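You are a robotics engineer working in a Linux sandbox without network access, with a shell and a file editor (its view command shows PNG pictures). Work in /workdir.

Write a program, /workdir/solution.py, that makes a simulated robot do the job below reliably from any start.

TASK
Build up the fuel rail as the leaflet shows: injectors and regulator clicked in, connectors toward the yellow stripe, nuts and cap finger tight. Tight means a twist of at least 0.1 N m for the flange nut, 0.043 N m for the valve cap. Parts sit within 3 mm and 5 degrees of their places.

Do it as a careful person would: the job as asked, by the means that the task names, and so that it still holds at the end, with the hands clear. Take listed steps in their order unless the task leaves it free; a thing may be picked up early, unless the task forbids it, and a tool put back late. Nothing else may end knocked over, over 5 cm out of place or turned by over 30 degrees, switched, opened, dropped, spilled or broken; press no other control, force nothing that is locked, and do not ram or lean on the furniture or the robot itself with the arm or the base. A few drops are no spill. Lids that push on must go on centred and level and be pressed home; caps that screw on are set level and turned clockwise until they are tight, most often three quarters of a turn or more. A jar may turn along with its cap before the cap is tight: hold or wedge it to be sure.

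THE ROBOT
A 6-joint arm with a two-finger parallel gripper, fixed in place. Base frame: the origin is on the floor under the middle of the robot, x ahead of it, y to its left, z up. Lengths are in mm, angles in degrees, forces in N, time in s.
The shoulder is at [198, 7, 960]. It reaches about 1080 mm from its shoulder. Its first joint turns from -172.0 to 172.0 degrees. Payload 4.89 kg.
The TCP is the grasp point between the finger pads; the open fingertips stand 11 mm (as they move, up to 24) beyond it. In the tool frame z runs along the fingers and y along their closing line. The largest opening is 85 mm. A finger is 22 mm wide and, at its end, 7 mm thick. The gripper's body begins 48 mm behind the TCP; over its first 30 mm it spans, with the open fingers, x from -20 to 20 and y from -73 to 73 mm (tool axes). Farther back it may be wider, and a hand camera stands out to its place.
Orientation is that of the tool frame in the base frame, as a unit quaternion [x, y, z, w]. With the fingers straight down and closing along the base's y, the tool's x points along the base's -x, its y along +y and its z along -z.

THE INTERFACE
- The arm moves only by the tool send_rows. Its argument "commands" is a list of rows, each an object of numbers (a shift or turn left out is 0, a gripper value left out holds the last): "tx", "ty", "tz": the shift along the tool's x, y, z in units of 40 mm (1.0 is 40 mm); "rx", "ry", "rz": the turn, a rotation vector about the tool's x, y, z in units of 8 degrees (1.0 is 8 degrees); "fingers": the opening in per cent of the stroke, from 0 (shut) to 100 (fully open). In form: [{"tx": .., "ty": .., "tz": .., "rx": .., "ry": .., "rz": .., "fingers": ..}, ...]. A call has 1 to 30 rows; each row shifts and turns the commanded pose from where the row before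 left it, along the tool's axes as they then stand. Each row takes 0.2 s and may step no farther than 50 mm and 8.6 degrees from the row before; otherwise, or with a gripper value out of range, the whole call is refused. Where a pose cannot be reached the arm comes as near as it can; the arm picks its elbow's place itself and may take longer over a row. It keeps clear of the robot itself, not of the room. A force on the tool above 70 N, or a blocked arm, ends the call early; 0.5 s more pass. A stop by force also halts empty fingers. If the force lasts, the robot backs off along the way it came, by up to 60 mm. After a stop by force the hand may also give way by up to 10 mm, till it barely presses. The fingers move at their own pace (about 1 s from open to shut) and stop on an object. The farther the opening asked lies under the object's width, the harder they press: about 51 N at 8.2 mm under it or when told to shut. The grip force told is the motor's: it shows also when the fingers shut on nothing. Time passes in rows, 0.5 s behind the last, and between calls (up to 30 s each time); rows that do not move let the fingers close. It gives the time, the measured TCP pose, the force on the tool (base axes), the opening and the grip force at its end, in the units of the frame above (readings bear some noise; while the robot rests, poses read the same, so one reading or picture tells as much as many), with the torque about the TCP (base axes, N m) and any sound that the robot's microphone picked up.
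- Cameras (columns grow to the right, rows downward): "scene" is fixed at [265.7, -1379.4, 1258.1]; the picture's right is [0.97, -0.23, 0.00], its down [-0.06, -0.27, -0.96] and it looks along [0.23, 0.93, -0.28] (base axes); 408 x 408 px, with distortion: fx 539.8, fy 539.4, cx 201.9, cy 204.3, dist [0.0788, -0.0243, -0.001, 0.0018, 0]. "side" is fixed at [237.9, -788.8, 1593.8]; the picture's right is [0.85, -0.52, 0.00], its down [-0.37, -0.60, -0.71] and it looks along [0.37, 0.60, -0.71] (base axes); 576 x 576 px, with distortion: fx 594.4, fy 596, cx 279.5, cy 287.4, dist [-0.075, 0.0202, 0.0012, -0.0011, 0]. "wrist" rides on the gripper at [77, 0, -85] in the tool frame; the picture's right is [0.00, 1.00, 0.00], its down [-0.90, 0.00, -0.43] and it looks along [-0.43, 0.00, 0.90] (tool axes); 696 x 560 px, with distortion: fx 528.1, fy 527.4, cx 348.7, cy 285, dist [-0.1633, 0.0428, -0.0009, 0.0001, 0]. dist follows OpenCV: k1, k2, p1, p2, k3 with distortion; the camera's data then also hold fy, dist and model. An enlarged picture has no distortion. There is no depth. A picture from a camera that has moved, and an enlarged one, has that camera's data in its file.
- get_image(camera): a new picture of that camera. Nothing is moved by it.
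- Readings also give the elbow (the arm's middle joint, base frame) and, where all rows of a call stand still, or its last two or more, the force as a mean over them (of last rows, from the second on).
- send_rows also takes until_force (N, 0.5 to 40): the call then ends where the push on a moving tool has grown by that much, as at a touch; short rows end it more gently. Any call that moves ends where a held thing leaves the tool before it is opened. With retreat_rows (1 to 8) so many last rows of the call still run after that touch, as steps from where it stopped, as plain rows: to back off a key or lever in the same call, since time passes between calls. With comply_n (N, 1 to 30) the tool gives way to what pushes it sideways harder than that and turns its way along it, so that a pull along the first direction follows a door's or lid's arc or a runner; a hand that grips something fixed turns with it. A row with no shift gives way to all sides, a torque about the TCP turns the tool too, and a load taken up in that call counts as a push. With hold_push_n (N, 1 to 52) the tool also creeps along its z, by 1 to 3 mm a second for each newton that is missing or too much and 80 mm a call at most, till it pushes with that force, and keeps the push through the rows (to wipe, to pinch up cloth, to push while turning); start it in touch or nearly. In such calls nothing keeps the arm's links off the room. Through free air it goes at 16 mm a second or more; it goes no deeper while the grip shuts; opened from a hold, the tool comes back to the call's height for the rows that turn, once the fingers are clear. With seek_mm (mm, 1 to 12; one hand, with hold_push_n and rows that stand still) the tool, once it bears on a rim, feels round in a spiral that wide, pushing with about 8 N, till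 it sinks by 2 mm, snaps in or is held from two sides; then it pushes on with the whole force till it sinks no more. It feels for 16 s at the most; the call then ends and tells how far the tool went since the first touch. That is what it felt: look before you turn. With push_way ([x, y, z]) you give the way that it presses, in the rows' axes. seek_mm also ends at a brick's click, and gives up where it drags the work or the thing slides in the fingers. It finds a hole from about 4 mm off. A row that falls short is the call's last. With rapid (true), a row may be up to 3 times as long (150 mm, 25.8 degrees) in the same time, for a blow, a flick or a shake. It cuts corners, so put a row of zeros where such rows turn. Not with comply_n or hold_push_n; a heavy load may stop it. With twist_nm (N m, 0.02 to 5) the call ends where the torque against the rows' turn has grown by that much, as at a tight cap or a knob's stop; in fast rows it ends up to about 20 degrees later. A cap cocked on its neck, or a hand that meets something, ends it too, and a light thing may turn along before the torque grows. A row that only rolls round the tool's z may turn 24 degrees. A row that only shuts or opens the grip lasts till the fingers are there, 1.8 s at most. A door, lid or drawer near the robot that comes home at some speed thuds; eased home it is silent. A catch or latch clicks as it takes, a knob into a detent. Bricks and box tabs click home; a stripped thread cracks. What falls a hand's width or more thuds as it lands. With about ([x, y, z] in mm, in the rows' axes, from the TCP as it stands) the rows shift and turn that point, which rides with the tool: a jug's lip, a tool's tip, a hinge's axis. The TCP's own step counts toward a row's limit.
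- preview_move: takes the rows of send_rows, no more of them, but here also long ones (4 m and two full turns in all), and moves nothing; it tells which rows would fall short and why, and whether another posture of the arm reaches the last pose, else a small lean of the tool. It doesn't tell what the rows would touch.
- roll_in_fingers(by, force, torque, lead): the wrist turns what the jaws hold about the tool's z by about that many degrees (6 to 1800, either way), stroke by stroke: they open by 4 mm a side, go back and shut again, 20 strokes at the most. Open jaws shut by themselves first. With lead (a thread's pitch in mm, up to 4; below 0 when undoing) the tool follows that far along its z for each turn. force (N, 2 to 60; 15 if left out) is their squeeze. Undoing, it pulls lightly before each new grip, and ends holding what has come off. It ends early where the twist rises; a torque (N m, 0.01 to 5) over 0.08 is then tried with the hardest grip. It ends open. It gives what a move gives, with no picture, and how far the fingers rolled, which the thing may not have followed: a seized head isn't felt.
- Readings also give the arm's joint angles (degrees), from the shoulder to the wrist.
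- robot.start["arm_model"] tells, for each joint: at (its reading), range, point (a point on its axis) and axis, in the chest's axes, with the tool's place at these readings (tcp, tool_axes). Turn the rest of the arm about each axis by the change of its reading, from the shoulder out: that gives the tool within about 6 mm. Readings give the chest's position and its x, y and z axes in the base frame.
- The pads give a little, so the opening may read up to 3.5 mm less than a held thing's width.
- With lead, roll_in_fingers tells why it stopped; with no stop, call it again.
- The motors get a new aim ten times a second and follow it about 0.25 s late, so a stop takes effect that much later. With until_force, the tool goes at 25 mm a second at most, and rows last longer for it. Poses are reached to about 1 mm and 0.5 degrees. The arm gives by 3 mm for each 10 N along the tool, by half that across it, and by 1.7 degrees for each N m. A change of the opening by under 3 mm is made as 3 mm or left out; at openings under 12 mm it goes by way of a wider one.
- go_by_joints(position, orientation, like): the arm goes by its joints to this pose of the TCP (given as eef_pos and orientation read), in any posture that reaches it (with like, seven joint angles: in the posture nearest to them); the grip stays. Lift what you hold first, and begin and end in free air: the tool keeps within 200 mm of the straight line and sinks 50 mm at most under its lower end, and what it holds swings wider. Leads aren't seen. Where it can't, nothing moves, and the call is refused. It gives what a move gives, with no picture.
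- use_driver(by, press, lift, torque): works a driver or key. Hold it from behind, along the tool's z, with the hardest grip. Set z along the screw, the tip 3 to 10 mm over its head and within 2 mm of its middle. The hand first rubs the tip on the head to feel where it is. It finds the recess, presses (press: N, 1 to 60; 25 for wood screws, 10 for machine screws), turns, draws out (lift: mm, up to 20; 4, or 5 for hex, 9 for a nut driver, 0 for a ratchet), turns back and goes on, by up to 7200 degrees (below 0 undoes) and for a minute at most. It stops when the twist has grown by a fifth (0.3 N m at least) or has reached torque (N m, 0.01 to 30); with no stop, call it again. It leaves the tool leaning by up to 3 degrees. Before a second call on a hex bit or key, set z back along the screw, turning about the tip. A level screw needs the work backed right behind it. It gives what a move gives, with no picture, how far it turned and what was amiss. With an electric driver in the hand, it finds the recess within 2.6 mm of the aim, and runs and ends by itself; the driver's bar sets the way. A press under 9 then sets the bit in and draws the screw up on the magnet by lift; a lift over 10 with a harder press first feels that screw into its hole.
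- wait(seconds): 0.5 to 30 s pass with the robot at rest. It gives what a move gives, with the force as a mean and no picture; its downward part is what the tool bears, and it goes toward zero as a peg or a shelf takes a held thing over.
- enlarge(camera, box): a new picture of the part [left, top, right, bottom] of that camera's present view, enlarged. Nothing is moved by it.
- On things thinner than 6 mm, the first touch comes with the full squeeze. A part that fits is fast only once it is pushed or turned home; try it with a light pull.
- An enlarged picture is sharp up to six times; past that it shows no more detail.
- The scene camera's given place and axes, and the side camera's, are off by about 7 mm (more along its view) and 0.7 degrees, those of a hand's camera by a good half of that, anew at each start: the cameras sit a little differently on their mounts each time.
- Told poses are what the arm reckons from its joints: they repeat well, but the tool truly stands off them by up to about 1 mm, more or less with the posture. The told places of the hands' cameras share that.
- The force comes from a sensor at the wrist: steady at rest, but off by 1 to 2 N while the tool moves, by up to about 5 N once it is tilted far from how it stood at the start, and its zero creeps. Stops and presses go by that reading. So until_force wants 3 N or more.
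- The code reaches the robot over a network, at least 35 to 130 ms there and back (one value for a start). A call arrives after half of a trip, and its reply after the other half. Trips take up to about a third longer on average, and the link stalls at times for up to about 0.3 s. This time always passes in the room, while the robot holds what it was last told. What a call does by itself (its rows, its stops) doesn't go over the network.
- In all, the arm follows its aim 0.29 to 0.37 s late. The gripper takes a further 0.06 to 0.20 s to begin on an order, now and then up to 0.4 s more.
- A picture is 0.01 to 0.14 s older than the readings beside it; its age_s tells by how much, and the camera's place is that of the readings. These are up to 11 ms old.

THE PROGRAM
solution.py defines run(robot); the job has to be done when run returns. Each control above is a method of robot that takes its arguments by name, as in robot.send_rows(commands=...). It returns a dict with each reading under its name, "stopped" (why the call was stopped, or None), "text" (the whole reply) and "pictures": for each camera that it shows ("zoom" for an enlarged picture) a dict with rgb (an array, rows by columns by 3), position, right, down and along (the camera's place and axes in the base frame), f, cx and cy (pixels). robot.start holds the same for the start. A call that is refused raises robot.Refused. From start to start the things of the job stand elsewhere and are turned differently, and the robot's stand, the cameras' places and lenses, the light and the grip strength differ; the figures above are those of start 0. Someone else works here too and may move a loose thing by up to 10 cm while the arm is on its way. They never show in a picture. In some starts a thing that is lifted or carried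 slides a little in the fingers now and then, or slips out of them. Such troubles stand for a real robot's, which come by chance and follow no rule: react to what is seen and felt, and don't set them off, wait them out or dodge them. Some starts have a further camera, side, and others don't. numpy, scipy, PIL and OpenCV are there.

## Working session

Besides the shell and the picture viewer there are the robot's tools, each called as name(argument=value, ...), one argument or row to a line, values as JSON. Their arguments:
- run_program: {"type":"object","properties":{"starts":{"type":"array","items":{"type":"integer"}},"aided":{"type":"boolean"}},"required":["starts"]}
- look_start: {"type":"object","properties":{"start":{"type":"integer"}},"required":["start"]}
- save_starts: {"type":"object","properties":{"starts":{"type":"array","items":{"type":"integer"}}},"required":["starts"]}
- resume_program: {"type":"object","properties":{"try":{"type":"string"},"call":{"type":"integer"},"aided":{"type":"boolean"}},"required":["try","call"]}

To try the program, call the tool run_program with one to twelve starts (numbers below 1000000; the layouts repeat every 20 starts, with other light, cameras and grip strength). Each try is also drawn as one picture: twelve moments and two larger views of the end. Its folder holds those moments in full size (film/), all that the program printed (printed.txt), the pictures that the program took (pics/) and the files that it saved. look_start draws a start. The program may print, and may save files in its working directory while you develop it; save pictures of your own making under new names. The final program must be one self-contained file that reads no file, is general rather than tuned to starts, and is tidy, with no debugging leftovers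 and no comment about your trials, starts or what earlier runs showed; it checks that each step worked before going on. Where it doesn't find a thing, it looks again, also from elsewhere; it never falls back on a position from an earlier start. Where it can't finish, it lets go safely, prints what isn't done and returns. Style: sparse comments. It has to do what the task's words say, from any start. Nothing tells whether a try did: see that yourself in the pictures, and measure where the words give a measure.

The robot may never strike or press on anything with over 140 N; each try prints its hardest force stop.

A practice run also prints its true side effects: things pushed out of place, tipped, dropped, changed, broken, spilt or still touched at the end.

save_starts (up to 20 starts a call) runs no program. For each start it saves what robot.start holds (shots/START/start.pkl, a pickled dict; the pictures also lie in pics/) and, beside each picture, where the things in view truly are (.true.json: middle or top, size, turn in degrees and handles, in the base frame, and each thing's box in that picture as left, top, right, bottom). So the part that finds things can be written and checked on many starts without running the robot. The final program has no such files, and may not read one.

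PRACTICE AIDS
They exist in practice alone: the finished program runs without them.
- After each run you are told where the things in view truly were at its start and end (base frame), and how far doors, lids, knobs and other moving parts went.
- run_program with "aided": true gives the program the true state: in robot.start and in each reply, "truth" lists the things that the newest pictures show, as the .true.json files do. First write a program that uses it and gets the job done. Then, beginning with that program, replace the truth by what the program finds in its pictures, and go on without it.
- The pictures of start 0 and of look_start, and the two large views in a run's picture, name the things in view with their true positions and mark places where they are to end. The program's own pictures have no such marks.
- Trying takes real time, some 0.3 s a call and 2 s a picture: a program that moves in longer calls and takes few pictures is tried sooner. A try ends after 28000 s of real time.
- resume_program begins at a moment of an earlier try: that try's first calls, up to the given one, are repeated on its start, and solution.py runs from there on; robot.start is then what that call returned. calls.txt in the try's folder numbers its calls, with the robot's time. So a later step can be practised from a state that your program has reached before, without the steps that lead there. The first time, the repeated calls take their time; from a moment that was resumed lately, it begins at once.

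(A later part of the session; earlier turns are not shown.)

View /tmp/a.png

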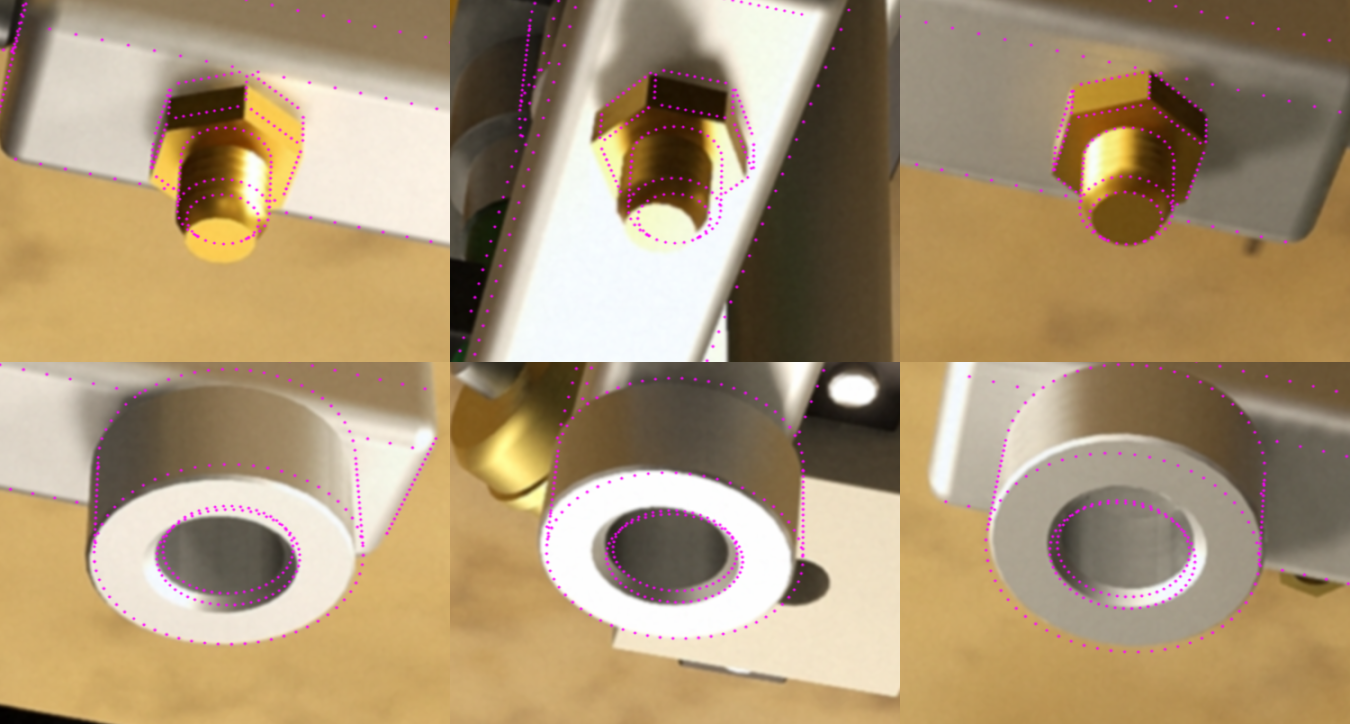

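```bash
cd /workdir && wc -l src/*.py dev/*.py dev/*.sh && cat src/a_geom.py src/b_solids.py src/c_parts.py
```

```text
   106 src/a_geom.py
   158 src/b_solids.py
   238 src/c_parts.py
    68 src/d_kin.py
   161 src/e_vision.py
   302 src/f_find.py
    64 src/g_arm.py
   182 src/h_plan.py
   152 src/i_sight.py
   232 src/j_job.py
    53 dev/base.py
    32 dev/collect1.py
    60 dev/collect2.py
    24 dev/data.py
   115 dev/dims.py
    59 dev/dims2.py
   114 dev/hook.py
    31 dev/lib.py
    12 dev/mont.py
     5 dev/st.py
    19 dev/t_recall.py
    21 dev/t_zoom.py
    16 dev/why.py
    14 dev/x_exp.py
    10 dev/x_one.py
    18 dev/x_survey.py
    12 dev/build.sh
     3 dev/last.sh
  2281 total
"""Builds up the fuel rail: injectors, rail, flange nuts, regulator, valve cap.

Parts are found by colour in the hand camera's pictures and measured by fitting solid models
to their edges. Parts that lie on their side are stood up in the white blocks and taken anew
from above. Lengths are in mm, angles in degrees, poses are 4 x 4 matrices.
"""
from dataclasses import dataclass
from functools import lru_cache
from itertools import islice, product

import cv2
import numpy as np
from scipy.spatial.transform import Rotation

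X, Y, Z = np.eye(3)


class Trouble(Exception):
    """A step did not work out."""


# ---------------------------------------------------------------- geometry

def norm(v):
    return float(np.linalg.norm(v))


def unit(v):
    v = np.asarray(v, float)
    return v / np.maximum(np.linalg.norm(v, axis=-1, keepdims=True), 1e-9)


def frame(axes=np.eye(3), origin=(0, 0, 0)):
    pose = np.eye(4)
    pose[:3, :3], pose[:3, 3] = axes, origin
    return pose


def shift(v):
    return frame(origin=v)


def spin(axis, angle):
    return frame(Rotation.from_rotvec(unit(axis) * angle, degrees=True).as_matrix())


def nudge(step):
    return frame(Rotation.from_rotvec(step[3:6], degrees=True).as_matrix(), step[:3])


def inverse(pose):
    return frame(pose[:3, :3].T, -pose[:3, :3].T @ pose[:3, 3])


def carry(pose, points):
    return np.asarray(points, float) @ pose[:3, :3].T + pose[:3, 3]


def pointing(z, x=None, origin=(0, 0, 0)):
    """The frame with this z axis whose x axis is nearest to x."""
    z = unit(z)
    if x is None or norm(np.cross(z, x)) < 1e-6:
        x = X if abs(z[0]) < 0.9 else Y
    y = unit(np.cross(z, x))
    return frame(np.column_stack([np.cross(y, z), y, z]), origin)


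def turn_of(pose):
    return Rotation.from_matrix(pose[:3, :3]).as_rotvec(degrees=True)


def difference(a, b):
    """Shift and turn from pose a to pose b, in the axes of a."""
    step = inverse(a) @ b
    return np.r_[step[:3, 3], turn_of(step)]


def angle_between(a, b):
    return float(np.degrees(np.arccos(np.clip(unit(a) @ unit(b), -1, 1))))


def heading(angle):
    a = np.radians(angle)
    return np.stack([np.cos(a), np.sin(a), np.zeros_like(a)], -1)


def bearing(v):
    return float(np.degrees(np.arctan2(v[1], v[0])))


def wrap(angle, period=360.0):
    return (angle + period / 2) % period - period / 2


def ball(point, radius):
    """Some points all round a point."""
    return point + radius * unit([way for way in product((-1, 0, 1), repeat=3) if any(way)])


def straight(a, b, step=10.0, turn=4.0):
    """Poses on the straight way from a to b, without a."""
    d = difference(a, b)
    n = int(max(1, np.ceil(norm(d[:3]) / step), np.ceil(norm(d[3:]) / turn)))
    return [a @ nudge(d * i / n) for i in range(1, n + 1)]


# ---------------------------------------------------------------- solid models

NOTHING, STEEL, GREEN, BLUE, BRASS, BLACK, WHITE, YELLOW = range(8)
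FACES = 18


@dataclass
class Solids:
    """Convex bodies, each with its faces (normal, offset), corners, a ball around it and its stuff."""
    faces: np.ndarray
    corners: np.ndarray
    balls: np.ndarray
    stuff: np.ndarray

    def at(self, pose):
        normals = self.faces[..., :3] @ pose[:3, :3].T
        offsets = self.faces[..., 3] + normals @ pose[:3, 3]
        balls = np.c_[carry(pose, self.balls[:, :3]), self.balls[:, 3]]
        return Solids(np.concatenate([normals, offsets[..., None]], -1), carry(pose, self.corners), balls, self.stuff)

    def only(self, keep):
        return Solids(self.faces[keep], self.corners[keep], self.balls[keep], self.stuff[keep])

    def near(self, point, radius):
        return self.only((self.faces[..., :3] @ point - self.faces[..., 3]).max(1) < radius)

    @staticmethod
    def join(parts):
        empty = np.zeros((0, FACES, 4)), np.zeros((0, 2 * FACES, 3)), np.zeros((0, 4)), np.zeros(0, int)
        return Solids(*map(np.concatenate, zip(empty, *((p.faces, p.corners, p.balls, p.stuff) for p in parts))))

    def cast(self, eye, rays):
        """How far each ray gets, and the stuff that it meets there."""
        centres = self.balls[:, :3] - eye
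        aside = (centres ** 2).sum(1) - (rays @ centres.T) ** 2
        ray, body = np.nonzero(aside < self.balls[:, 3] ** 2)
        faces = self.faces[body]
        rate = np.einsum('nfk,nk->nf', faces[..., :3], rays[ray])
        rate[np.abs(rate) < 1e-9] = 1e-9
        t = (faces[..., 3] - faces[..., :3] @ eye) / rate
        enter, leave = np.where(rate < 0, t, -1e9).max(1), np.where(rate > 0, t, 1e9).min(1)
        order = np.flatnonzero((enter < leave) & (enter > 0))
        order = order[np.argsort(-enter[order])]
        depth, stuff = np.full(len(rays), np.inf), np.full(len(rays), NOTHING)
        depth[ray[order]], stuff[ray[order]] = enter[order], self.stuff[body[order]]
        return depth, stuff

    def clearance(self, points, radius=0.0, far=15.0):
        """The least gap between the bodies and balls around some points, up to far."""
        low, high = self.corners.min(1) - far - radius, self.corners.max(1) + far + radius
        least = far
        for body in np.flatnonzero(np.all((low < points.max(0)) & (high > points.min(0)), axis=1)):
            close = points[np.all((points > low[body]) & (points < high[body]), axis=1)]
            gaps = (close @ self.faces[body, :, :3].T - self.faces[body, :, 3]).max(1)
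            least = min(least, np.min(gaps, initial=np.inf) - radius)
        return float(least)


class Shape:
    """A thing in its own frame: bodies, the edges that a camera sees, and points on its skin."""

    def __init__(self, grain=3.0):
        self.grain = grain
        self.bodies, self.lines, self.rings, self.cones, self.patches = [], [], [], [], []

    def body(self, lower, upper, stuff, place):
        """The body between two polygons with their corners counter-clockwise."""
        lower, upper = carry(place, lower), carry(place, upper)
        sides = unit(np.cross(np.roll(lower, -1, 0) - lower, upper - lower))
        axis = unit(np.cross(lower[1] - lower[0], lower[2] - lower[1]))
        normals = np.vstack([sides, -axis, axis])
        offsets = (normals * np.vstack([lower, lower[0], upper[0]])).sum(1)
        corners = np.vstack([lower, upper])
        middle = corners.mean(0)
        bound = np.r_[middle, np.linalg.norm(corners - middle, axis=1).max()]
        faces, corners = np.resize(np.c_[normals, offsets], (1, FACES, 4)), np.resize(corners, (1, 2 * FACES, 3))
        self.bodies.append(Solids(faces, corners, bound[None], np.array([stuff])))
        pitch = max(self.grain, bound[3] / 12)
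        for a, b, c, d, normal in zip(lower, np.roll(lower, -1, 0), upper, np.roll(upper, -1, 0), sides):
            self.patch(a, b, c, d, normal, stuff, pitch)
        for polygon, normal in ((lower, -axis), (upper, axis)):
            half = len(polygon) // 2
            for i in range(half - 1):
                self.patch(polygon[i], polygon[i + 1], polygon[-1 - i], polygon[-2 - i], normal, stuff, pitch)
        return lower, upper

    def patch(self, a, b, c, d, normal, stuff, pitch):
        wide, long = (norm(b - a) + norm(d - c)) / 2, (norm(c - a) + norm(d - b)) / 2
        n, m = (max(1, round(size / pitch)) for size in (wide, long))
        u, v = (g.reshape(-1, 1) for g in np.meshgrid((np.arange(n) + 0.5) / n, (np.arange(m) + 0.5) / m))
        points = (a + u * (b - a)) * (1 - v) + (c + u * (d - c)) * v
        self.patches.append(np.c_[points, np.tile([*normal, stuff, wide * long / (n * m)], (n * m, 1))])

    def prism(self, outline, z0, z1, stuff, place=np.eye(4), edges=True):
        outline = np.asarray(outline, float)
        lower, upper = self.body(*(np.c_[outline, np.full(len(outline), z)] for z in (z0, z1)), stuff, place)
        if edges:
            for a, b in ((lower, np.roll(lower, -1, 0)), (upper, np.roll(upper, -1, 0)), (lower, upper)):
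                self.lines += zip(a, b)

    def box(self, xs, ys, zs, stuff, place=np.eye(4), edges=True):
        (x0, x1), (y0, y1) = sorted(xs), sorted(ys)
        self.prism([(x0, y0), (x1, y0), (x1, y1), (x0, y1)], *zs, stuff, place, edges)

    def hexagon(self, flats, z0, z1, stuff, place=np.eye(4), edges=True):
        self.prism(flats / np.sqrt(3) * heading(np.arange(0, 360, 60))[:, :2], z0, z1, stuff, place, edges)

    def turned(self, profile, stuff, place=np.eye(4), edges=True):
        """A body of revolution through the points (radius, height)."""
        circle = heading(np.arange(FACES - 2) * 360 / (FACES - 2))
        for (r0, z0), (r1, z1) in zip(profile, profile[1:]):
            self.body(r0 * circle + z0 * Z, r1 * circle + z1 * Z, stuff, place)
            if edges:
                self.cones.append((place, r0, z0, r1, z1))
        for r, z in profile if edges else ():
            self.ring(r, z, place)

    def ring(self, radius, z, place=np.eye(4), sunk=0.0):
        self.rings.append((place @ shift(z * Z), radius, sunk))

    def hole(self, radius, z, place=np.eye(4)):
        self.turned([(radius, z - 0.1), (radius, z + 0.05)], BLACK, place, edges=False)
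        self.ring(radius, z, place)

    def done(self):
        self.solids = Solids.join(self.bodies)
        skin = np.vstack(self.patches)
        outside = skin[:, :3] + 0.3 * skin[:, 3:6]
        gaps = (np.einsum('bfk,nk->nbf', self.solids.faces[..., :3], outside) - self.solids.faces[..., 3]).max(2)
        self.skin = skin[gaps.min(1) > 0]
        corners = self.solids.corners.reshape(-1, 3)
        self.middle = (corners.min(0) + corners.max(0)) / 2
        self.radius = np.linalg.norm(corners - self.middle, axis=1).max()
        points = np.vstack([corners, self.skin[:, :3]])
        self.points = points[np.unique(np.round(points / self.grain), axis=0, return_index=True)[1]]
        return self

    def edges(self, eye, pitch):
        """Rows (point, tangent, sunk) on every edge and on the outlines seen from the eye."""
        lines = list(self.lines)
        for place, r0, z0, r1, z1 in self.cones:
            e = carry(inverse(place), eye)
            cosine = (r0 + (r1 - r0) / (z1 - z0) * (e[2] - z0)) / max(np.hypot(e[0], e[1]), 1e-6)
            if abs(cosine) < 1:
                for way in heading(bearing(e) + np.degrees(np.arccos(cosine)) * np.array([-1, 1])):
                    lines.append(carry(place, [r0 * way + z0 * Z, r1 * way + z1 * Z]))
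        rows = [np.zeros((0, 7))]
        for a, b in lines:
            n = min(round(norm(b - a) / pitch), 30)
            u = (np.arange(n)[:, None] + 1) / (n + 1)
            rows.append(np.c_[a + u * (b - a), np.tile([*unit(b - a), 0], (n, 1))])
        for place, radius, sunk in self.rings:
            angles = np.linspace(0, 360, int(np.clip(6.3 * radius / pitch, 8, 60)), endpoint=False)
            tangents = heading(angles + 90) @ place[:3, :3].T
            rows.append(np.c_[carry(place, radius * heading(angles)), tangents, np.full(len(angles), sunk)])
        return np.vstack(rows)


# ---------------------------------------------------------------- the things of the job

# The manifold's frame lies on the bench, with x along the bores and -y toward the stripe.
BORES = (-105, -35, 35, 105)
STUDS = ((-70, 28), (70, 28))
BOSS_TOP, POST_TOP, STUD_TOP = 52.0, 125.0, 140.0
# The rail's frame lies under its cups.
EAR_UNDER, EAR_TOP = 29.5, 34.0
PORT_X, PORT_TOP, VALVE_X, VALVE_BASE, VALVE_TOP = 127.0, 46.0, -125.0, 38.0, 44.5
INJECTOR_STUB, REGULATOR_STUB = 13.2, 10.0
NUT_SEAT = POST_TOP + EAR_TOP - EAR_UNDER
BENCH = 740.0           # a first guess at the bench's height, until it is measured
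WORK_SIDE, WORK_FRONT, WORK_BACK = 640, -240, 350  # the clear part of the bench around the manifold
OPEN = 85.2
MOUNT = pointing([-0.4302, 0, 0.9028], Y, [76.3, -1.2, -84.7])


def manifold_shape(fine=True):
    s = Shape(5)
    s.box((-174.7, 174.7), (-61.7, 61.7), (0, 7.7), BLACK)
    s.box((-150, 150), (-23, 45), (7.7, 36), STEEL, edges=False)
    s.box((-148.2, 148.2), (-22.7, -16.5), (36, 36.3), YELLOW)
    for x, y in product((-165, 165), (-52, 52)):
        s.turned([(6.5, 7.7), (6.5, 12)], STEEL, shift([x, y, 0]), edges=False)
    for x in BORES:
        place = shift([x, 0, 0])
        s.turned([(13.9, 36), (13.9, BOSS_TOP)], STEEL, place, fine)
        s.turned([(13.6, 23), (13.6, 43.9)], STEEL, place @ shift(22 * Z) @ spin(X, 90), fine)
        if fine:
            s.ring(8.4, BOSS_TOP, place)
            s.ring(7.2, BOSS_TOP - 1.3, place, sunk=2)
    for x, y in STUDS:
        s.turned([(11, 36), (9, POST_TOP)], STEEL, shift([x, y, 0]), fine)
        s.turned([(3.95, POST_TOP), (3.95, STUD_TOP - 0.8), (3.3, STUD_TOP)], STEEL, shift([x, y, 0]), fine)
    return s.done()


def block_shape(half_x, half_y, height, holes, radius):
    s = Shape(5)
    s.box((-half_x, half_x), (-half_y, half_y), (0, height), WHITE)
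    for x, y in holes:
        s.hole(radius, height, shift([x, y, 0]))
    for way in (-1, 1):
        s.box((way * half_x, way * (half_x + 21.9)), (-11.9, 11.9), (0, 2.7), BLACK)
        s.turned([(4.7, 2.7), (4.7, 6)], STEEL, shift([way * (half_x + 12), 0, 0]), edges=False)
    return s.done()


def leaflet_shape():
    s = Shape(10)
    s.box((-210, 210), (0, 3), (0, 298), STEEL, spin(X, -27.5))
    return s.done()


def injector_shape():
    s = Shape(2)
    s.turned([(5.1, 0), (7.05, 2.5), (7.05, 5.2)], STEEL)
    s.turned([(7.15, 5.2), (7.15, 7.35)], BLUE)
    s.turned([(7.05, 7.35), (7.05, INJECTOR_STUB)], STEEL)
    s.turned([(10.5, INJECTOR_STUB), (10.5, 25.4)], STEEL)
    s.turned([(9.5, 25.4), (9.5, 49.5), (6.5, 53.45)], GREEN)
    s.turned([(6.5, 53.45), (6.5, 60.3)], STEEL)
    s.turned([(6.75, 60.3), (6.75, 62.4)], BLUE)
    s.turned([(6.5, 62.4), (6.5, 64.55), (4, 68)], STEEL)
    s.box((6.5, 23.9), (-6.75, 6.75), (35.3, 46.6), BLACK)
    return s.done()


def rail_shape():
    s = Shape(3)
    for x in (-145, -72.5, 0, 72.5):
        s.box((x, x + 72.5), (-9.6, 9.6), (13.2, 33.8), STEEL, edges=False)
        s.lines += [(np.array([x, y, z]), np.array([x + 72.5, y, z])) for y, z in product((-9.5, 9.5), (13.3, 33.7))]
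    for x, z in product((-144.6, 144.6), (13.3, 33.7)):
        s.lines.append((np.array([x, -9, z]), np.array([x, 9, z])))
    for x in BORES:
        s.turned([(11.4, 0), (11.4, 13.2)], STEEL, shift([x, 0, 0]))
    for x, y in STUDS:
        s.turned([(11, EAR_UNDER), (11, EAR_TOP)], STEEL, shift([x, y, 0]))
        s.ring(4.55, EAR_TOP, shift([x, y, 0]))
        s.box((x - 8, x + 8), (9.6, y - 7), (EAR_UNDER, EAR_TOP), STEEL)
    s.turned([(12.9, 33.8), (12.9, PORT_TOP - 0.3)], STEEL, shift(PORT_X * X))
    s.ring(7.2, PORT_TOP - 0.3, shift(PORT_X * X))
    s.hexagon(12.2, 33.8, VALVE_BASE, BRASS, shift(VALVE_X * X))
    s.turned([(3.75, VALVE_BASE), (3.75, VALVE_TOP - 0.8), (3.3, VALVE_TOP)], BRASS, shift(VALVE_X * X))
    s.turned([(4, 145), (4, 165)], STEEL, shift(23.5 * Z) @ spin(Y, -90))
    return s.done()


def regulator_shape():
    s = Shape(2.5)
    s.turned([(4, 0), (6, 2), (6, REGULATOR_STUB)], STEEL)
    s.turned([(15.9, REGULATOR_STUB), (17.8, 12.5), (17.8, 21.5)], BRASS)
    s.turned([(19, 21.5), (19, 24.5)], BRASS)
    s.turned([(17.8, 24.5), (17.8, 34), (11.9, 40)], BRASS)
    s.turned([(2.5, 40), (2.5, 50)], BRASS)
    return s.done()


def nut_shape():
    s = Shape(1.5)
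    s.turned([(8.85, 0), (8.85, 1.8)], BRASS)
    s.hexagon(13, 1.8, 10.3, BRASS)
    s.hole(4.3, 10.3)
    s.hole(4.3, 0, spin(X, 180))
    return s.done()


def cap_shape():
    s = Shape(2)
    s.turned([(7.85, 0), (7.85, 15), (6.9, 16)], BLUE)
    s.hole(4, 0, spin(X, 180))
    return s.done()


def fingertip(gap):
    """How far the fingertips stand beyond the TCP at this opening."""
    return np.sqrt(57.5 ** 2 - (gap / 2 - 5.7) ** 2) - 32.5


def pads_shape(gap):
    s = Shape(3)
    tip = fingertip(gap) + 0.45
    for way in (-1, 1):
        inner, back, outer = way * (gap / 2 + np.array([0.15, 1.5, 6.6]))
        s.box((-11, 11), (inner, back), (tip - 37.5, tip), BLACK, edges=False)
        s.box((-11, 11), (back, outer), (tip - 37.5, tip - 4), STEEL, edges=False)
        s.lines += list(np.array([[(-11, inner, tip - 34), (-11, inner, tip - 6)], [(-7, inner, tip), (7, inner, tip)],
                                  [(11, outer, tip - 34), (11, outer, tip - 6)], [(8.75, back, tip), (8.75, outer, tip)]]))
    return s.done()


@lru_cache(None)
def hand_shape(gap):
    s = Shape(4)
    g, tip = gap / 2, fingertip(gap)
    for side in (np.eye(4), spin(Z, 180)):
        s.box((-11, 11), (g, g + 7.5), (tip - 37.5, tip), BLACK, side)
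        flat = side @ pointing(X, Y)
        s.prism([(g + 5, tip - 5), (g + 5, tip - 45), (g + 30, tip - 45), (g + 13.5, tip - 5)], -7.5, 7.5, BLACK, flat)
        s.prism([(g + 1, tip - 38), (g + 1, tip - 56), (g + 33, tip - 56), (g + 33, tip - 44), (g + 15, tip - 38)],
                -14, 14, BLACK, flat)
        s.prism([(g + 1, tip - 50), (8, -96), (66, -96), (68 + g / 7, -56 - g / 2), (g + 33, tip - 50)], -20, 20, BLACK, flat)
    s.box((-20, 20), (-25, 25), (-101, -47), BLACK)
    s.grain = 8
    s.turned([(39, -200), (39, -100)], BLACK)
    s.box((-56, -30), (-18, 18), (-123, -82), BLACK)
    s.box((-18, 18), (-18, 18), (-32, 2), BLACK, MOUNT)
    s.box((-10, 10), (18, 60), (-24, -10), BLACK, MOUNT)
    s.grain = 4
    return s.done()


def turns(yaws, tilt=0, rolls=(0,)):
    return Rotation.from_euler('ZYZ', list(product(yaws, [tilt], rolls)), degrees=True).as_matrix()


def lying(tilt, roll, shape):
    """The pose in which a shape rests on a level top at the origin, tipped and rolled like this."""
    pose = spin(Y, tilt) @ spin(Z, roll) @ shift(-shape.middle)
    return shift(-carry(pose, shape.points)[:, 2].min() * Z) @ pose


@dataclass(eq=False)
class Kind:
    name: str
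    shape: Shape
    mark: int           # the stuff by which it is spotted
    anchor: tuple       # the middle of that patch
    area: tuple         # the least and most that is seen of it, in mm2
    turns: list         # for each way in which it may rest, how it may be turned
    rests: tuple = ()   # tilts and rolls in which it can be laid on the bench; none if it is fixed
    period: int = 360   # it looks the same when turned by this about z; 0 if round
    leeway: tuple = ((0,), (0,))  # how far the patch's middle may lie off the anchor, along x and y
    sure: float = 0.4   # the least share of its edges that a picture has to show

    @property
    def variants(self):
        """Small turns of it, or for the rail the turns that leave its bar in place."""
        if self is RAIL:
            pivot, moves = 23.5 * Z, [spin(Z, yaw) @ spin(X, roll) for yaw, roll in product((0, 180), (0, 90, 180, 270))]
        else:
            pivot, moves = self.shape.middle * Z, [spin(axis, 10) for axis in (X, -X, Y, -Y)]
            moves += [spin(Z, roll) for roll in range(0, self.period or 1, 20 if self is NUT else 24)]
        return [shift(pivot) @ move @ shift(-pivot) for move in moves]


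ROUND = range(0, 360, 15)
SMALL_HOLES, LARGE_HOLES = ((0, 0),), tuple(product((-25, 25), (-30, 30)))
SMALL_TOP, LARGE_TOP = 17.7, 22.0
MANIFOLD = Kind('manifold', manifold_shape(), BLACK, (0, 0, 8), (7000, 50000), [turns(range(0, 360, 4))],
                leeway=(range(-100, 101, 25), range(-60, 61, 12)))
LARGE_BLOCK = Kind('injector block', block_shape(50, 55, LARGE_TOP, LARGE_HOLES, 7.7), WHITE, (0, 0, 22),
                   (5000, 18000), [turns(range(0, 180, 5))], period=180, leeway=((-20, 0, 20),) * 2)
SMALL_BLOCK = Kind('regulator block', block_shape(30, 30, SMALL_TOP, SMALL_HOLES, 7), WHITE, (0, 0, 18),
                   (1800, 6000), [turns(range(0, 180, 5))], period=180, leeway=((-10, 0, 10),) * 2)
LEAFLET = Kind('leaflet', leaflet_shape(), STEEL, (0, 0, 0), (0, 0), [])
INJECTOR = Kind('injector', injector_shape(), GREEN, (0, 0, 38), (90, 1500),
                [turns(ROUND, 92, (81,)), turns(ROUND, 92, (-81,)), turns(ROUND), turns(ROUND, 180),
                 *(turns(ROUND, tilt, range(0, 360, 30)) for tilt in (35, 60, 77, 92, 107, 128))],
                ((92, 81), (92, -81)))
RAIL = Kind('rail', rail_shape(), STEEL, (0, 0, 26), (2000, 14000),
            [turns(range(0, 360, 3)) @ spin(X, roll)[:3, :3] for roll in (0, 90, -55, -160)],
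            ((0, 0),), leeway=(range(-90, 91, 30), (0,)), sure=0.22)
REGULATOR = Kind('regulator', regulator_shape(), BRASS, (0, 0, 25), (450, 2400),
                 [*(turns(range(yaw, yaw + 40, 10), 90) for yaw in range(0, 360, 40)),
                  *(turns(ROUND, tilt) for tilt in (0, 45, 68, 112, 140))], ((90, 0),), period=0)
NUT = Kind('flange nut', nut_shape(), BRASS, (0, 0, 5), (45, 480),
           [turns(range(0, 60, 10)), turns(range(0, 60, 10), 180), turns(ROUND, 104, (30,))],
           ((0, 0), (104, 30)), period=60)
CAP = Kind('valve cap', cap_shape(), BLUE, (0, 0, 8), (110, 520),
           [turns([0]), turns([0], 180), turns(ROUND, 90)], ((0, 0), (90, 0)), period=0)
NEEDED = {INJECTOR: 4, RAIL: 1, NUT: 2, REGULATOR: 1, CAP: 1}  # in the leaflet's order


@dataclass(eq=False)
class Thing:
    kind: Kind
    pose: np.ndarray
    quality: float = 0.0  # the share of its edges that the pictures showed
    edges: float = 0.0    # how many were sought
    colours: float = 1.0  # how well its patch of colour has the right outline
    seen_from: float = np.inf
    seat: object = None   # where it was put
    fitted: bool = False
    troubles: int = 0

    @property
    def middle(self):
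        return carry(self.pose, self.kind.shape.middle)

    @property
    def solids(self):
        return self.kind.shape.solids.at(self.pose)

    @property
    def merit(self):
        return self.quality ** 2 * self.edges ** 0.7 * self.colours ** 3
```

```bash
cd /workdir && cat src/d_kin.py src/e_vision.py
```

```text
# ---------------------------------------------------------------- the arm

class Kinematics:
    """The six joints, in the posture with the elbow up and the wrist bent down."""

    def __init__(self, start):
        model = start['arm_model']
        point, axis = np.array(model['point']), np.array(model['axis'])
        self.limits = np.delete(np.array(model['range']), 2, axis=0)
        self.base = np.array(start['chest position']) + point[0]
        flat = point - np.outer(point @ axis[1], axis[1])
        self.upper, self.fore = norm(flat[3] - flat[2]), norm(flat[4] - flat[3])
        self.hand = float((model['tcp'] - point[5]) @ axis[6])
        self.wrist = float((point[4] - model['tcp']) @ axis[5])
        self.aside = float((model['tcp'] - point[0] - self.hand * axis[6]) @ axis[1])

    def chain(self, joints):
        """The tool's pose, the elbow, the wrist's first joint and that joint's axis."""
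        pan, lift, bend, nod, swing, roll = np.radians(joints)
        out, side = heading(joints[0]), heading(joints[0] + 90)
        elbow = self.base + self.upper * (np.sin(lift) * out + np.cos(lift) * Z)
        wrist = elbow + self.fore * (np.sin(lift + bend) * out + np.cos(lift + bend) * Z)
        pitch = lift + bend - nod
        link = np.cos(pitch) * out - np.sin(pitch) * Z
        z = -(np.sin(pitch) * out + np.cos(pitch) * Z) * np.sin(swing) + side * np.cos(swing)
        x = -link * np.cos(roll) - np.cross(z, link) * np.sin(roll)
        origin = wrist + self.aside * side + self.wrist * link + self.hand * z
        return frame(np.column_stack([x, np.cross(z, x), z]), origin), elbow, wrist, side

    def pose(self, joints):
        return self.chain(joints)[0]

    def solve(self, pose, spare=4.0):
        """The joint angles for a pose, or None where it is out of easy reach."""
        x, z = pose[:3, 0], pose[:3, 2]
        centre = pose[:3, 3] - self.hand * z - self.base
        reach = np.hypot(centre[0], centre[1])
        if reach < 2 * self.aside:
            return None
        pan = bearing(centre) - np.degrees(np.arcsin(self.aside / reach))
        out, side = heading(pan), heading(pan + 90)
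        swing = np.arccos(np.clip(z @ side, -1, 1))
        pitch = np.arctan2(-z @ out, -z[2])
        link = np.cos(pitch) * out - np.sin(pitch) * Z
        wrist = centre - self.wrist * link
        r, h = wrist @ out, wrist[2]
        cosine = (r * r + h * h - self.upper ** 2 - self.fore ** 2) / (2 * self.upper * self.fore)
        if abs(cosine) > 1 or np.sin(swing) < 0.42:
            return None
        bend = np.arccos(cosine)
        lift = np.arctan2(r, h) - np.arctan2(self.fore * np.sin(bend), self.upper + self.fore * cosine)
        roll = np.arctan2(-x @ np.cross(z, link), -x @ link)
        joints = np.r_[pan, np.degrees([lift, bend, lift + bend - pitch, swing, roll])]
        margin = spare * np.array([1, 1, 4, 1, 1, 1])
        if np.any(joints < self.limits[:, 0] + margin) or np.any(joints > self.limits[:, 1] - margin):
            return None
        return joints

    def links(self, joints):
        """Points along the middle of the forearm and the wrist."""
        pose, elbow, wrist, side = self.chain(joints)
        second = wrist + self.aside * side
        third = pose[:3, 3] - self.hand * pose[:3, 2]
        rods = [(elbow, wrist, 10), (wrist - 15 * side, second, 5), (second - 15 * unit(third - second), third, 4),
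                (third - 15 * pose[:3, 2], third + 40 * pose[:3, 2], 3)]
        return np.vstack([np.linspace(*rod) for rod in rods])


# ---------------------------------------------------------------- pictures

def ramp(value, low, high):
    return np.clip((value - low) / (high - low), 0, 1)


def shades(rgb):
    """Brightness, warmth and greenness; the last two hardly depend on the light's strength."""
    red, green, blue = np.moveaxis(np.log(np.asarray(rgb, np.float32) + 8), -1, 0)
    return np.stack([(red + green + blue) / 3, (red + green) / 2 - blue, green - red])


def bench_shade(rgb):
    """The shade of the bench top: that of most of the bright, warm pixels."""
    light, warmth, _ = shade = shades(cv2.blur(rgb, (3, 3)))
    return np.median(shade[:, (warmth > 0.3) & (light >= np.percentile(light[warmth > 0.3], 60))], axis=1)


def lighting(rgb, bench):
    """The shade that the bench has around each pixel, in this picture's light and exposure."""
    off = shades(cv2.resize(rgb, None, fx=1 / 8, fy=1 / 8, interpolation=cv2.INTER_AREA)) - bench[:, None, None]
    wood = (np.abs(off[1] + 0.17 * off[0]) < 0.1) & (np.abs(off[2]) < 0.1) & (off[0] > -0.75)
    sums = cv2.GaussianBlur(np.dstack([*(off * wood), wood]), (0, 0), 9)
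    return np.moveaxis(cv2.resize(bench + sums[..., :3] / (sums[..., 3:] + 0.02), rgb.shape[1::-1]), -1, 0)


def tints_of(rgb, bench):
    """For each stuff, how much each pixel looks like it."""
    light, warmth, greenness = shades(rgb) - lighting(rgb, bench)
    green = ramp(greenness, 0.25, 0.6) * ramp(warmth + greenness / 2, -0.6, -0.3)
    blue = ramp(-warmth, 0.65, 1.0) * (1 - green)
    grey = ramp(-warmth, 0.08, 0.33) * (1 - green) * (1 - blue)
    brass = ramp(greenness + 0.4 * warmth - 0.08 * light, 0.025, 0.08) * ramp(warmth, -0.25, -0.08) * (1 - green)
    wood = (1 - green) * (1 - blue) * (1 - grey) * (1 - brass)
    tints = {NOTHING: wood, STEEL: grey, GREEN: green, BLUE: blue, BRASS: brass, BLACK: -light / 0.9,
             WHITE: (light - 2 * np.maximum(warmth, -0.5) / 3) / 0.5, YELLOW: ramp(warmth, 0.05, 0.6) * (1 - green)}
    return {stuff: tint.astype(np.float32) for stuff, tint in tints.items()}


class View:
    """A picture with its lens, the told place of its camera and the place of the tool."""

    def __init__(self, picture, bench, offset, tool, gap):
        self.rgb = cv2.GaussianBlur(np.asarray(picture['rgb'], np.float32), (0, 0), 0.8)
        self.told = pointing(picture['along'], picture['right'], picture['position'])
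        self.camera, self.tool, self.gap = self.told @ offset, tool, gap
        hand = hand_shape(round(gap)).solids
        self.hand = hand.only(hand.balls[:, 2] > -80).at(tool)
        self.focal = np.array([picture['f'], picture.get('fy', picture['f'])])
        self.centre = np.array([picture['cx'], picture['cy']])
        self.dist = np.array(picture.get('dist', np.zeros(5)), float)
        self.size = np.array(self.rgb.shape[1::-1])
        self.tints = tints_of(self.rgb, bench)

    @property
    def eye(self):
        return self.camera[:3, 3]

    def project(self, points, camera=None):
        camera = self.camera if camera is None else camera
        local = (points - camera[:3, 3]) @ camera[:3, :3]
        flat = np.clip(local[..., :2] / np.maximum(local[..., 2:], 1e-3), -1.2, 1.2)
        k1, k2, p1, p2, k3 = self.dist
        x, y = flat[..., 0], flat[..., 1]
        r2 = x * x + y * y
        gain = 1 + r2 * (k1 + r2 * (k2 + r2 * k3))
        bent = np.stack([x * gain + 2 * p1 * x * y + p2 * (r2 + 2 * x * x),
                         y * gain + 2 * p2 * x * y + p1 * (r2 + 2 * y * y)], -1)
        return bent * self.focal + self.centre

    def rays(self, pixels):
        matrix = np.array([[self.focal[0], 0, self.centre[0]], [0, self.focal[1], self.centre[1]], [0, 0, 1]])
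        flat = cv2.undistortPoints(np.array(pixels, float).reshape(-1, 1, 2), matrix, self.dist).reshape(np.shape(pixels))
        return unit(flat @ self.camera[:3, :2].T + self.camera[:3, 2])

    def on_level(self, pixel, z):
        ray = self.rays(pixel)
        return self.eye + ray * (z - self.eye[2]) / min(ray[2], -0.05)

    def shows(self, pixels, border=2):
        return np.all((pixels >= border) & (pixels <= self.size - 1 - border), axis=-1)


def sample(image, pixels):
    return cv2.remap(image, pixels.astype(np.float32), None, cv2.INTER_LINEAR, borderMode=cv2.BORDER_REPLICATE)


@dataclass
class Match:
    """Edge points of a shape, and the lines in a picture on which they were found."""
    view: View
    points: np.ndarray
    normals: np.ndarray
    offsets: np.ndarray
    weights: np.ndarray
    scale: float
    sought: float

    def misses(self, pose, camera=None):
        pixels = self.view.project(carry(pose, self.points), camera)
        return ((pixels * self.normals).sum(1) - self.offsets) / self.scale


def match_edges(view, shape, pose, others, reach):
    """Seeks the shape's visible edges in a picture, up to reach (mm) from where the pose puts them."""
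    scale = view.focal[0] / max(norm(carry(pose, shape.solids.balls[:, :3].mean(0)) - view.eye), 50)
    rows = shape.edges(carry(inverse(pose), view.eye), max(0.7, 5 / scale))
    rows = rows[view.shows(view.project(carry(pose, rows[:, :3])), 4)]
    points, tangents = carry(pose, rows[:, :3]), rows[:, 3:6] @ pose[:3, :3].T
    distance, rays = np.linalg.norm(points - view.eye, axis=1), unit(points - view.eye)
    across = unit(np.cross(rays, tangents))
    solids = Solids.join([shape.solids.at(pose), others])
    sides = [solids.cast(view.eye, unit(points + way * 0.6 * across - view.eye)) for way in (-1, 1)]
    hidden = solids.cast(view.eye, rays)[0] < distance - 0.5 - 2 * rows[:, 6]
    keep = ~hidden & (np.abs((rays * tangents).sum(1)) < 0.95)
    if keep.sum() < 5:
        return Match(view, np.zeros((0, 3)), np.zeros((0, 2)), np.zeros(0), np.zeros(0), scale, 0.0)
    rows, points, tangents, across = rows[keep], points[keep], tangents[keep], across[keep]
    before, after = sides[0][1][keep], sides[1][1][keep]

    pixels = view.project(points)
    along = unit(view.project(points + 0.1 * tangents) - pixels)
    normals = along[:, ::-1] * [1, -1]
    normals *= np.sign(((view.project(points + 0.1 * across) - pixels) * normals).sum(1))[:, None]
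    span = max(2.0, reach * scale)
    steps = np.arange(-int(span) - 4, int(span) + 5)
    grid = pixels[:, None] + steps[:, None] * normals[:, None]
    colours = np.sqrt(sum(sample(view.rgb, grid + k * along[:, None]) for k in (-1.5, 0, 1.5)) / 3 + 10)
    slope = np.linalg.norm(np.gradient(colours, axis=1), axis=2)
    slope[~view.shows(grid)] = 0

    known = ((before > STEEL) | (after > STEEL)) & (before != after)
    fall, apart = np.zeros_like(slope), int(np.clip(0.5 * scale, 2, 4))
    for stuff in (set(before) | set(after)) - {NOTHING}:
        tint = sample(view.tints[stuff], grid)
        sign = ((before == stuff).astype(float) - (after == stuff)) * np.where(known & (stuff == STEEL), 0, 1)
        fall += sign[:, None] * (np.roll(tint, apart, 1) - np.roll(tint, -apart, 1))
    gate = np.clip(np.where(known, 0.12, np.where(before == after, 1, 0.6))[:, None] + 1.5 * fall, 0.01, 1)
    peak = (slope >= np.roll(slope, 1, 1)) & (slope > np.roll(slope, -1, 1)) & (np.abs(steps) <= span)
    strength = peak * gate * slope / (slope + 0.5)
    best = np.argmax(strength * np.exp(-(steps / span) ** 2), 1).clip(1, len(steps) - 2)
    i = np.arange(len(best))
    left, top, right = slope[i, best - 1], slope[i, best], slope[i, best + 1]
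    found = steps[best] + np.clip(0.5 * (left - right) / np.minimum(left - 2 * top + right, -1e-6), -1, 1)
    worth = np.where(known, 1.0, 0.5)
    weights = worth * np.clip(2.5 * (strength[i, best] - 0.1), 0, 1)
    return Match(view, rows[:, :3], normals, (pixels * normals).sum(1) + found, weights, scale, worth.sum())


def least_squares(misses, weights, spread, tolerance, start):
    """Robust Gauss-Newton for parameters that are expected near zero, within their spread."""
    x = start.copy()
    for _ in range(4):
        r = misses(x)
        jacobian = np.column_stack([(misses(x + 1e-3 * e) - r) / 1e-3 for e in np.eye(len(x))])
        w = weights / (1 + (r / tolerance) ** 2) ** 2 / (3 * tolerance) ** 2
        x -= np.linalg.solve(jacobian.T @ (w[:, None] * jacobian) + np.diag(1 / spread ** 2),
                             jacobian.T @ (w * r) + x / spread ** 2)
    return x
```

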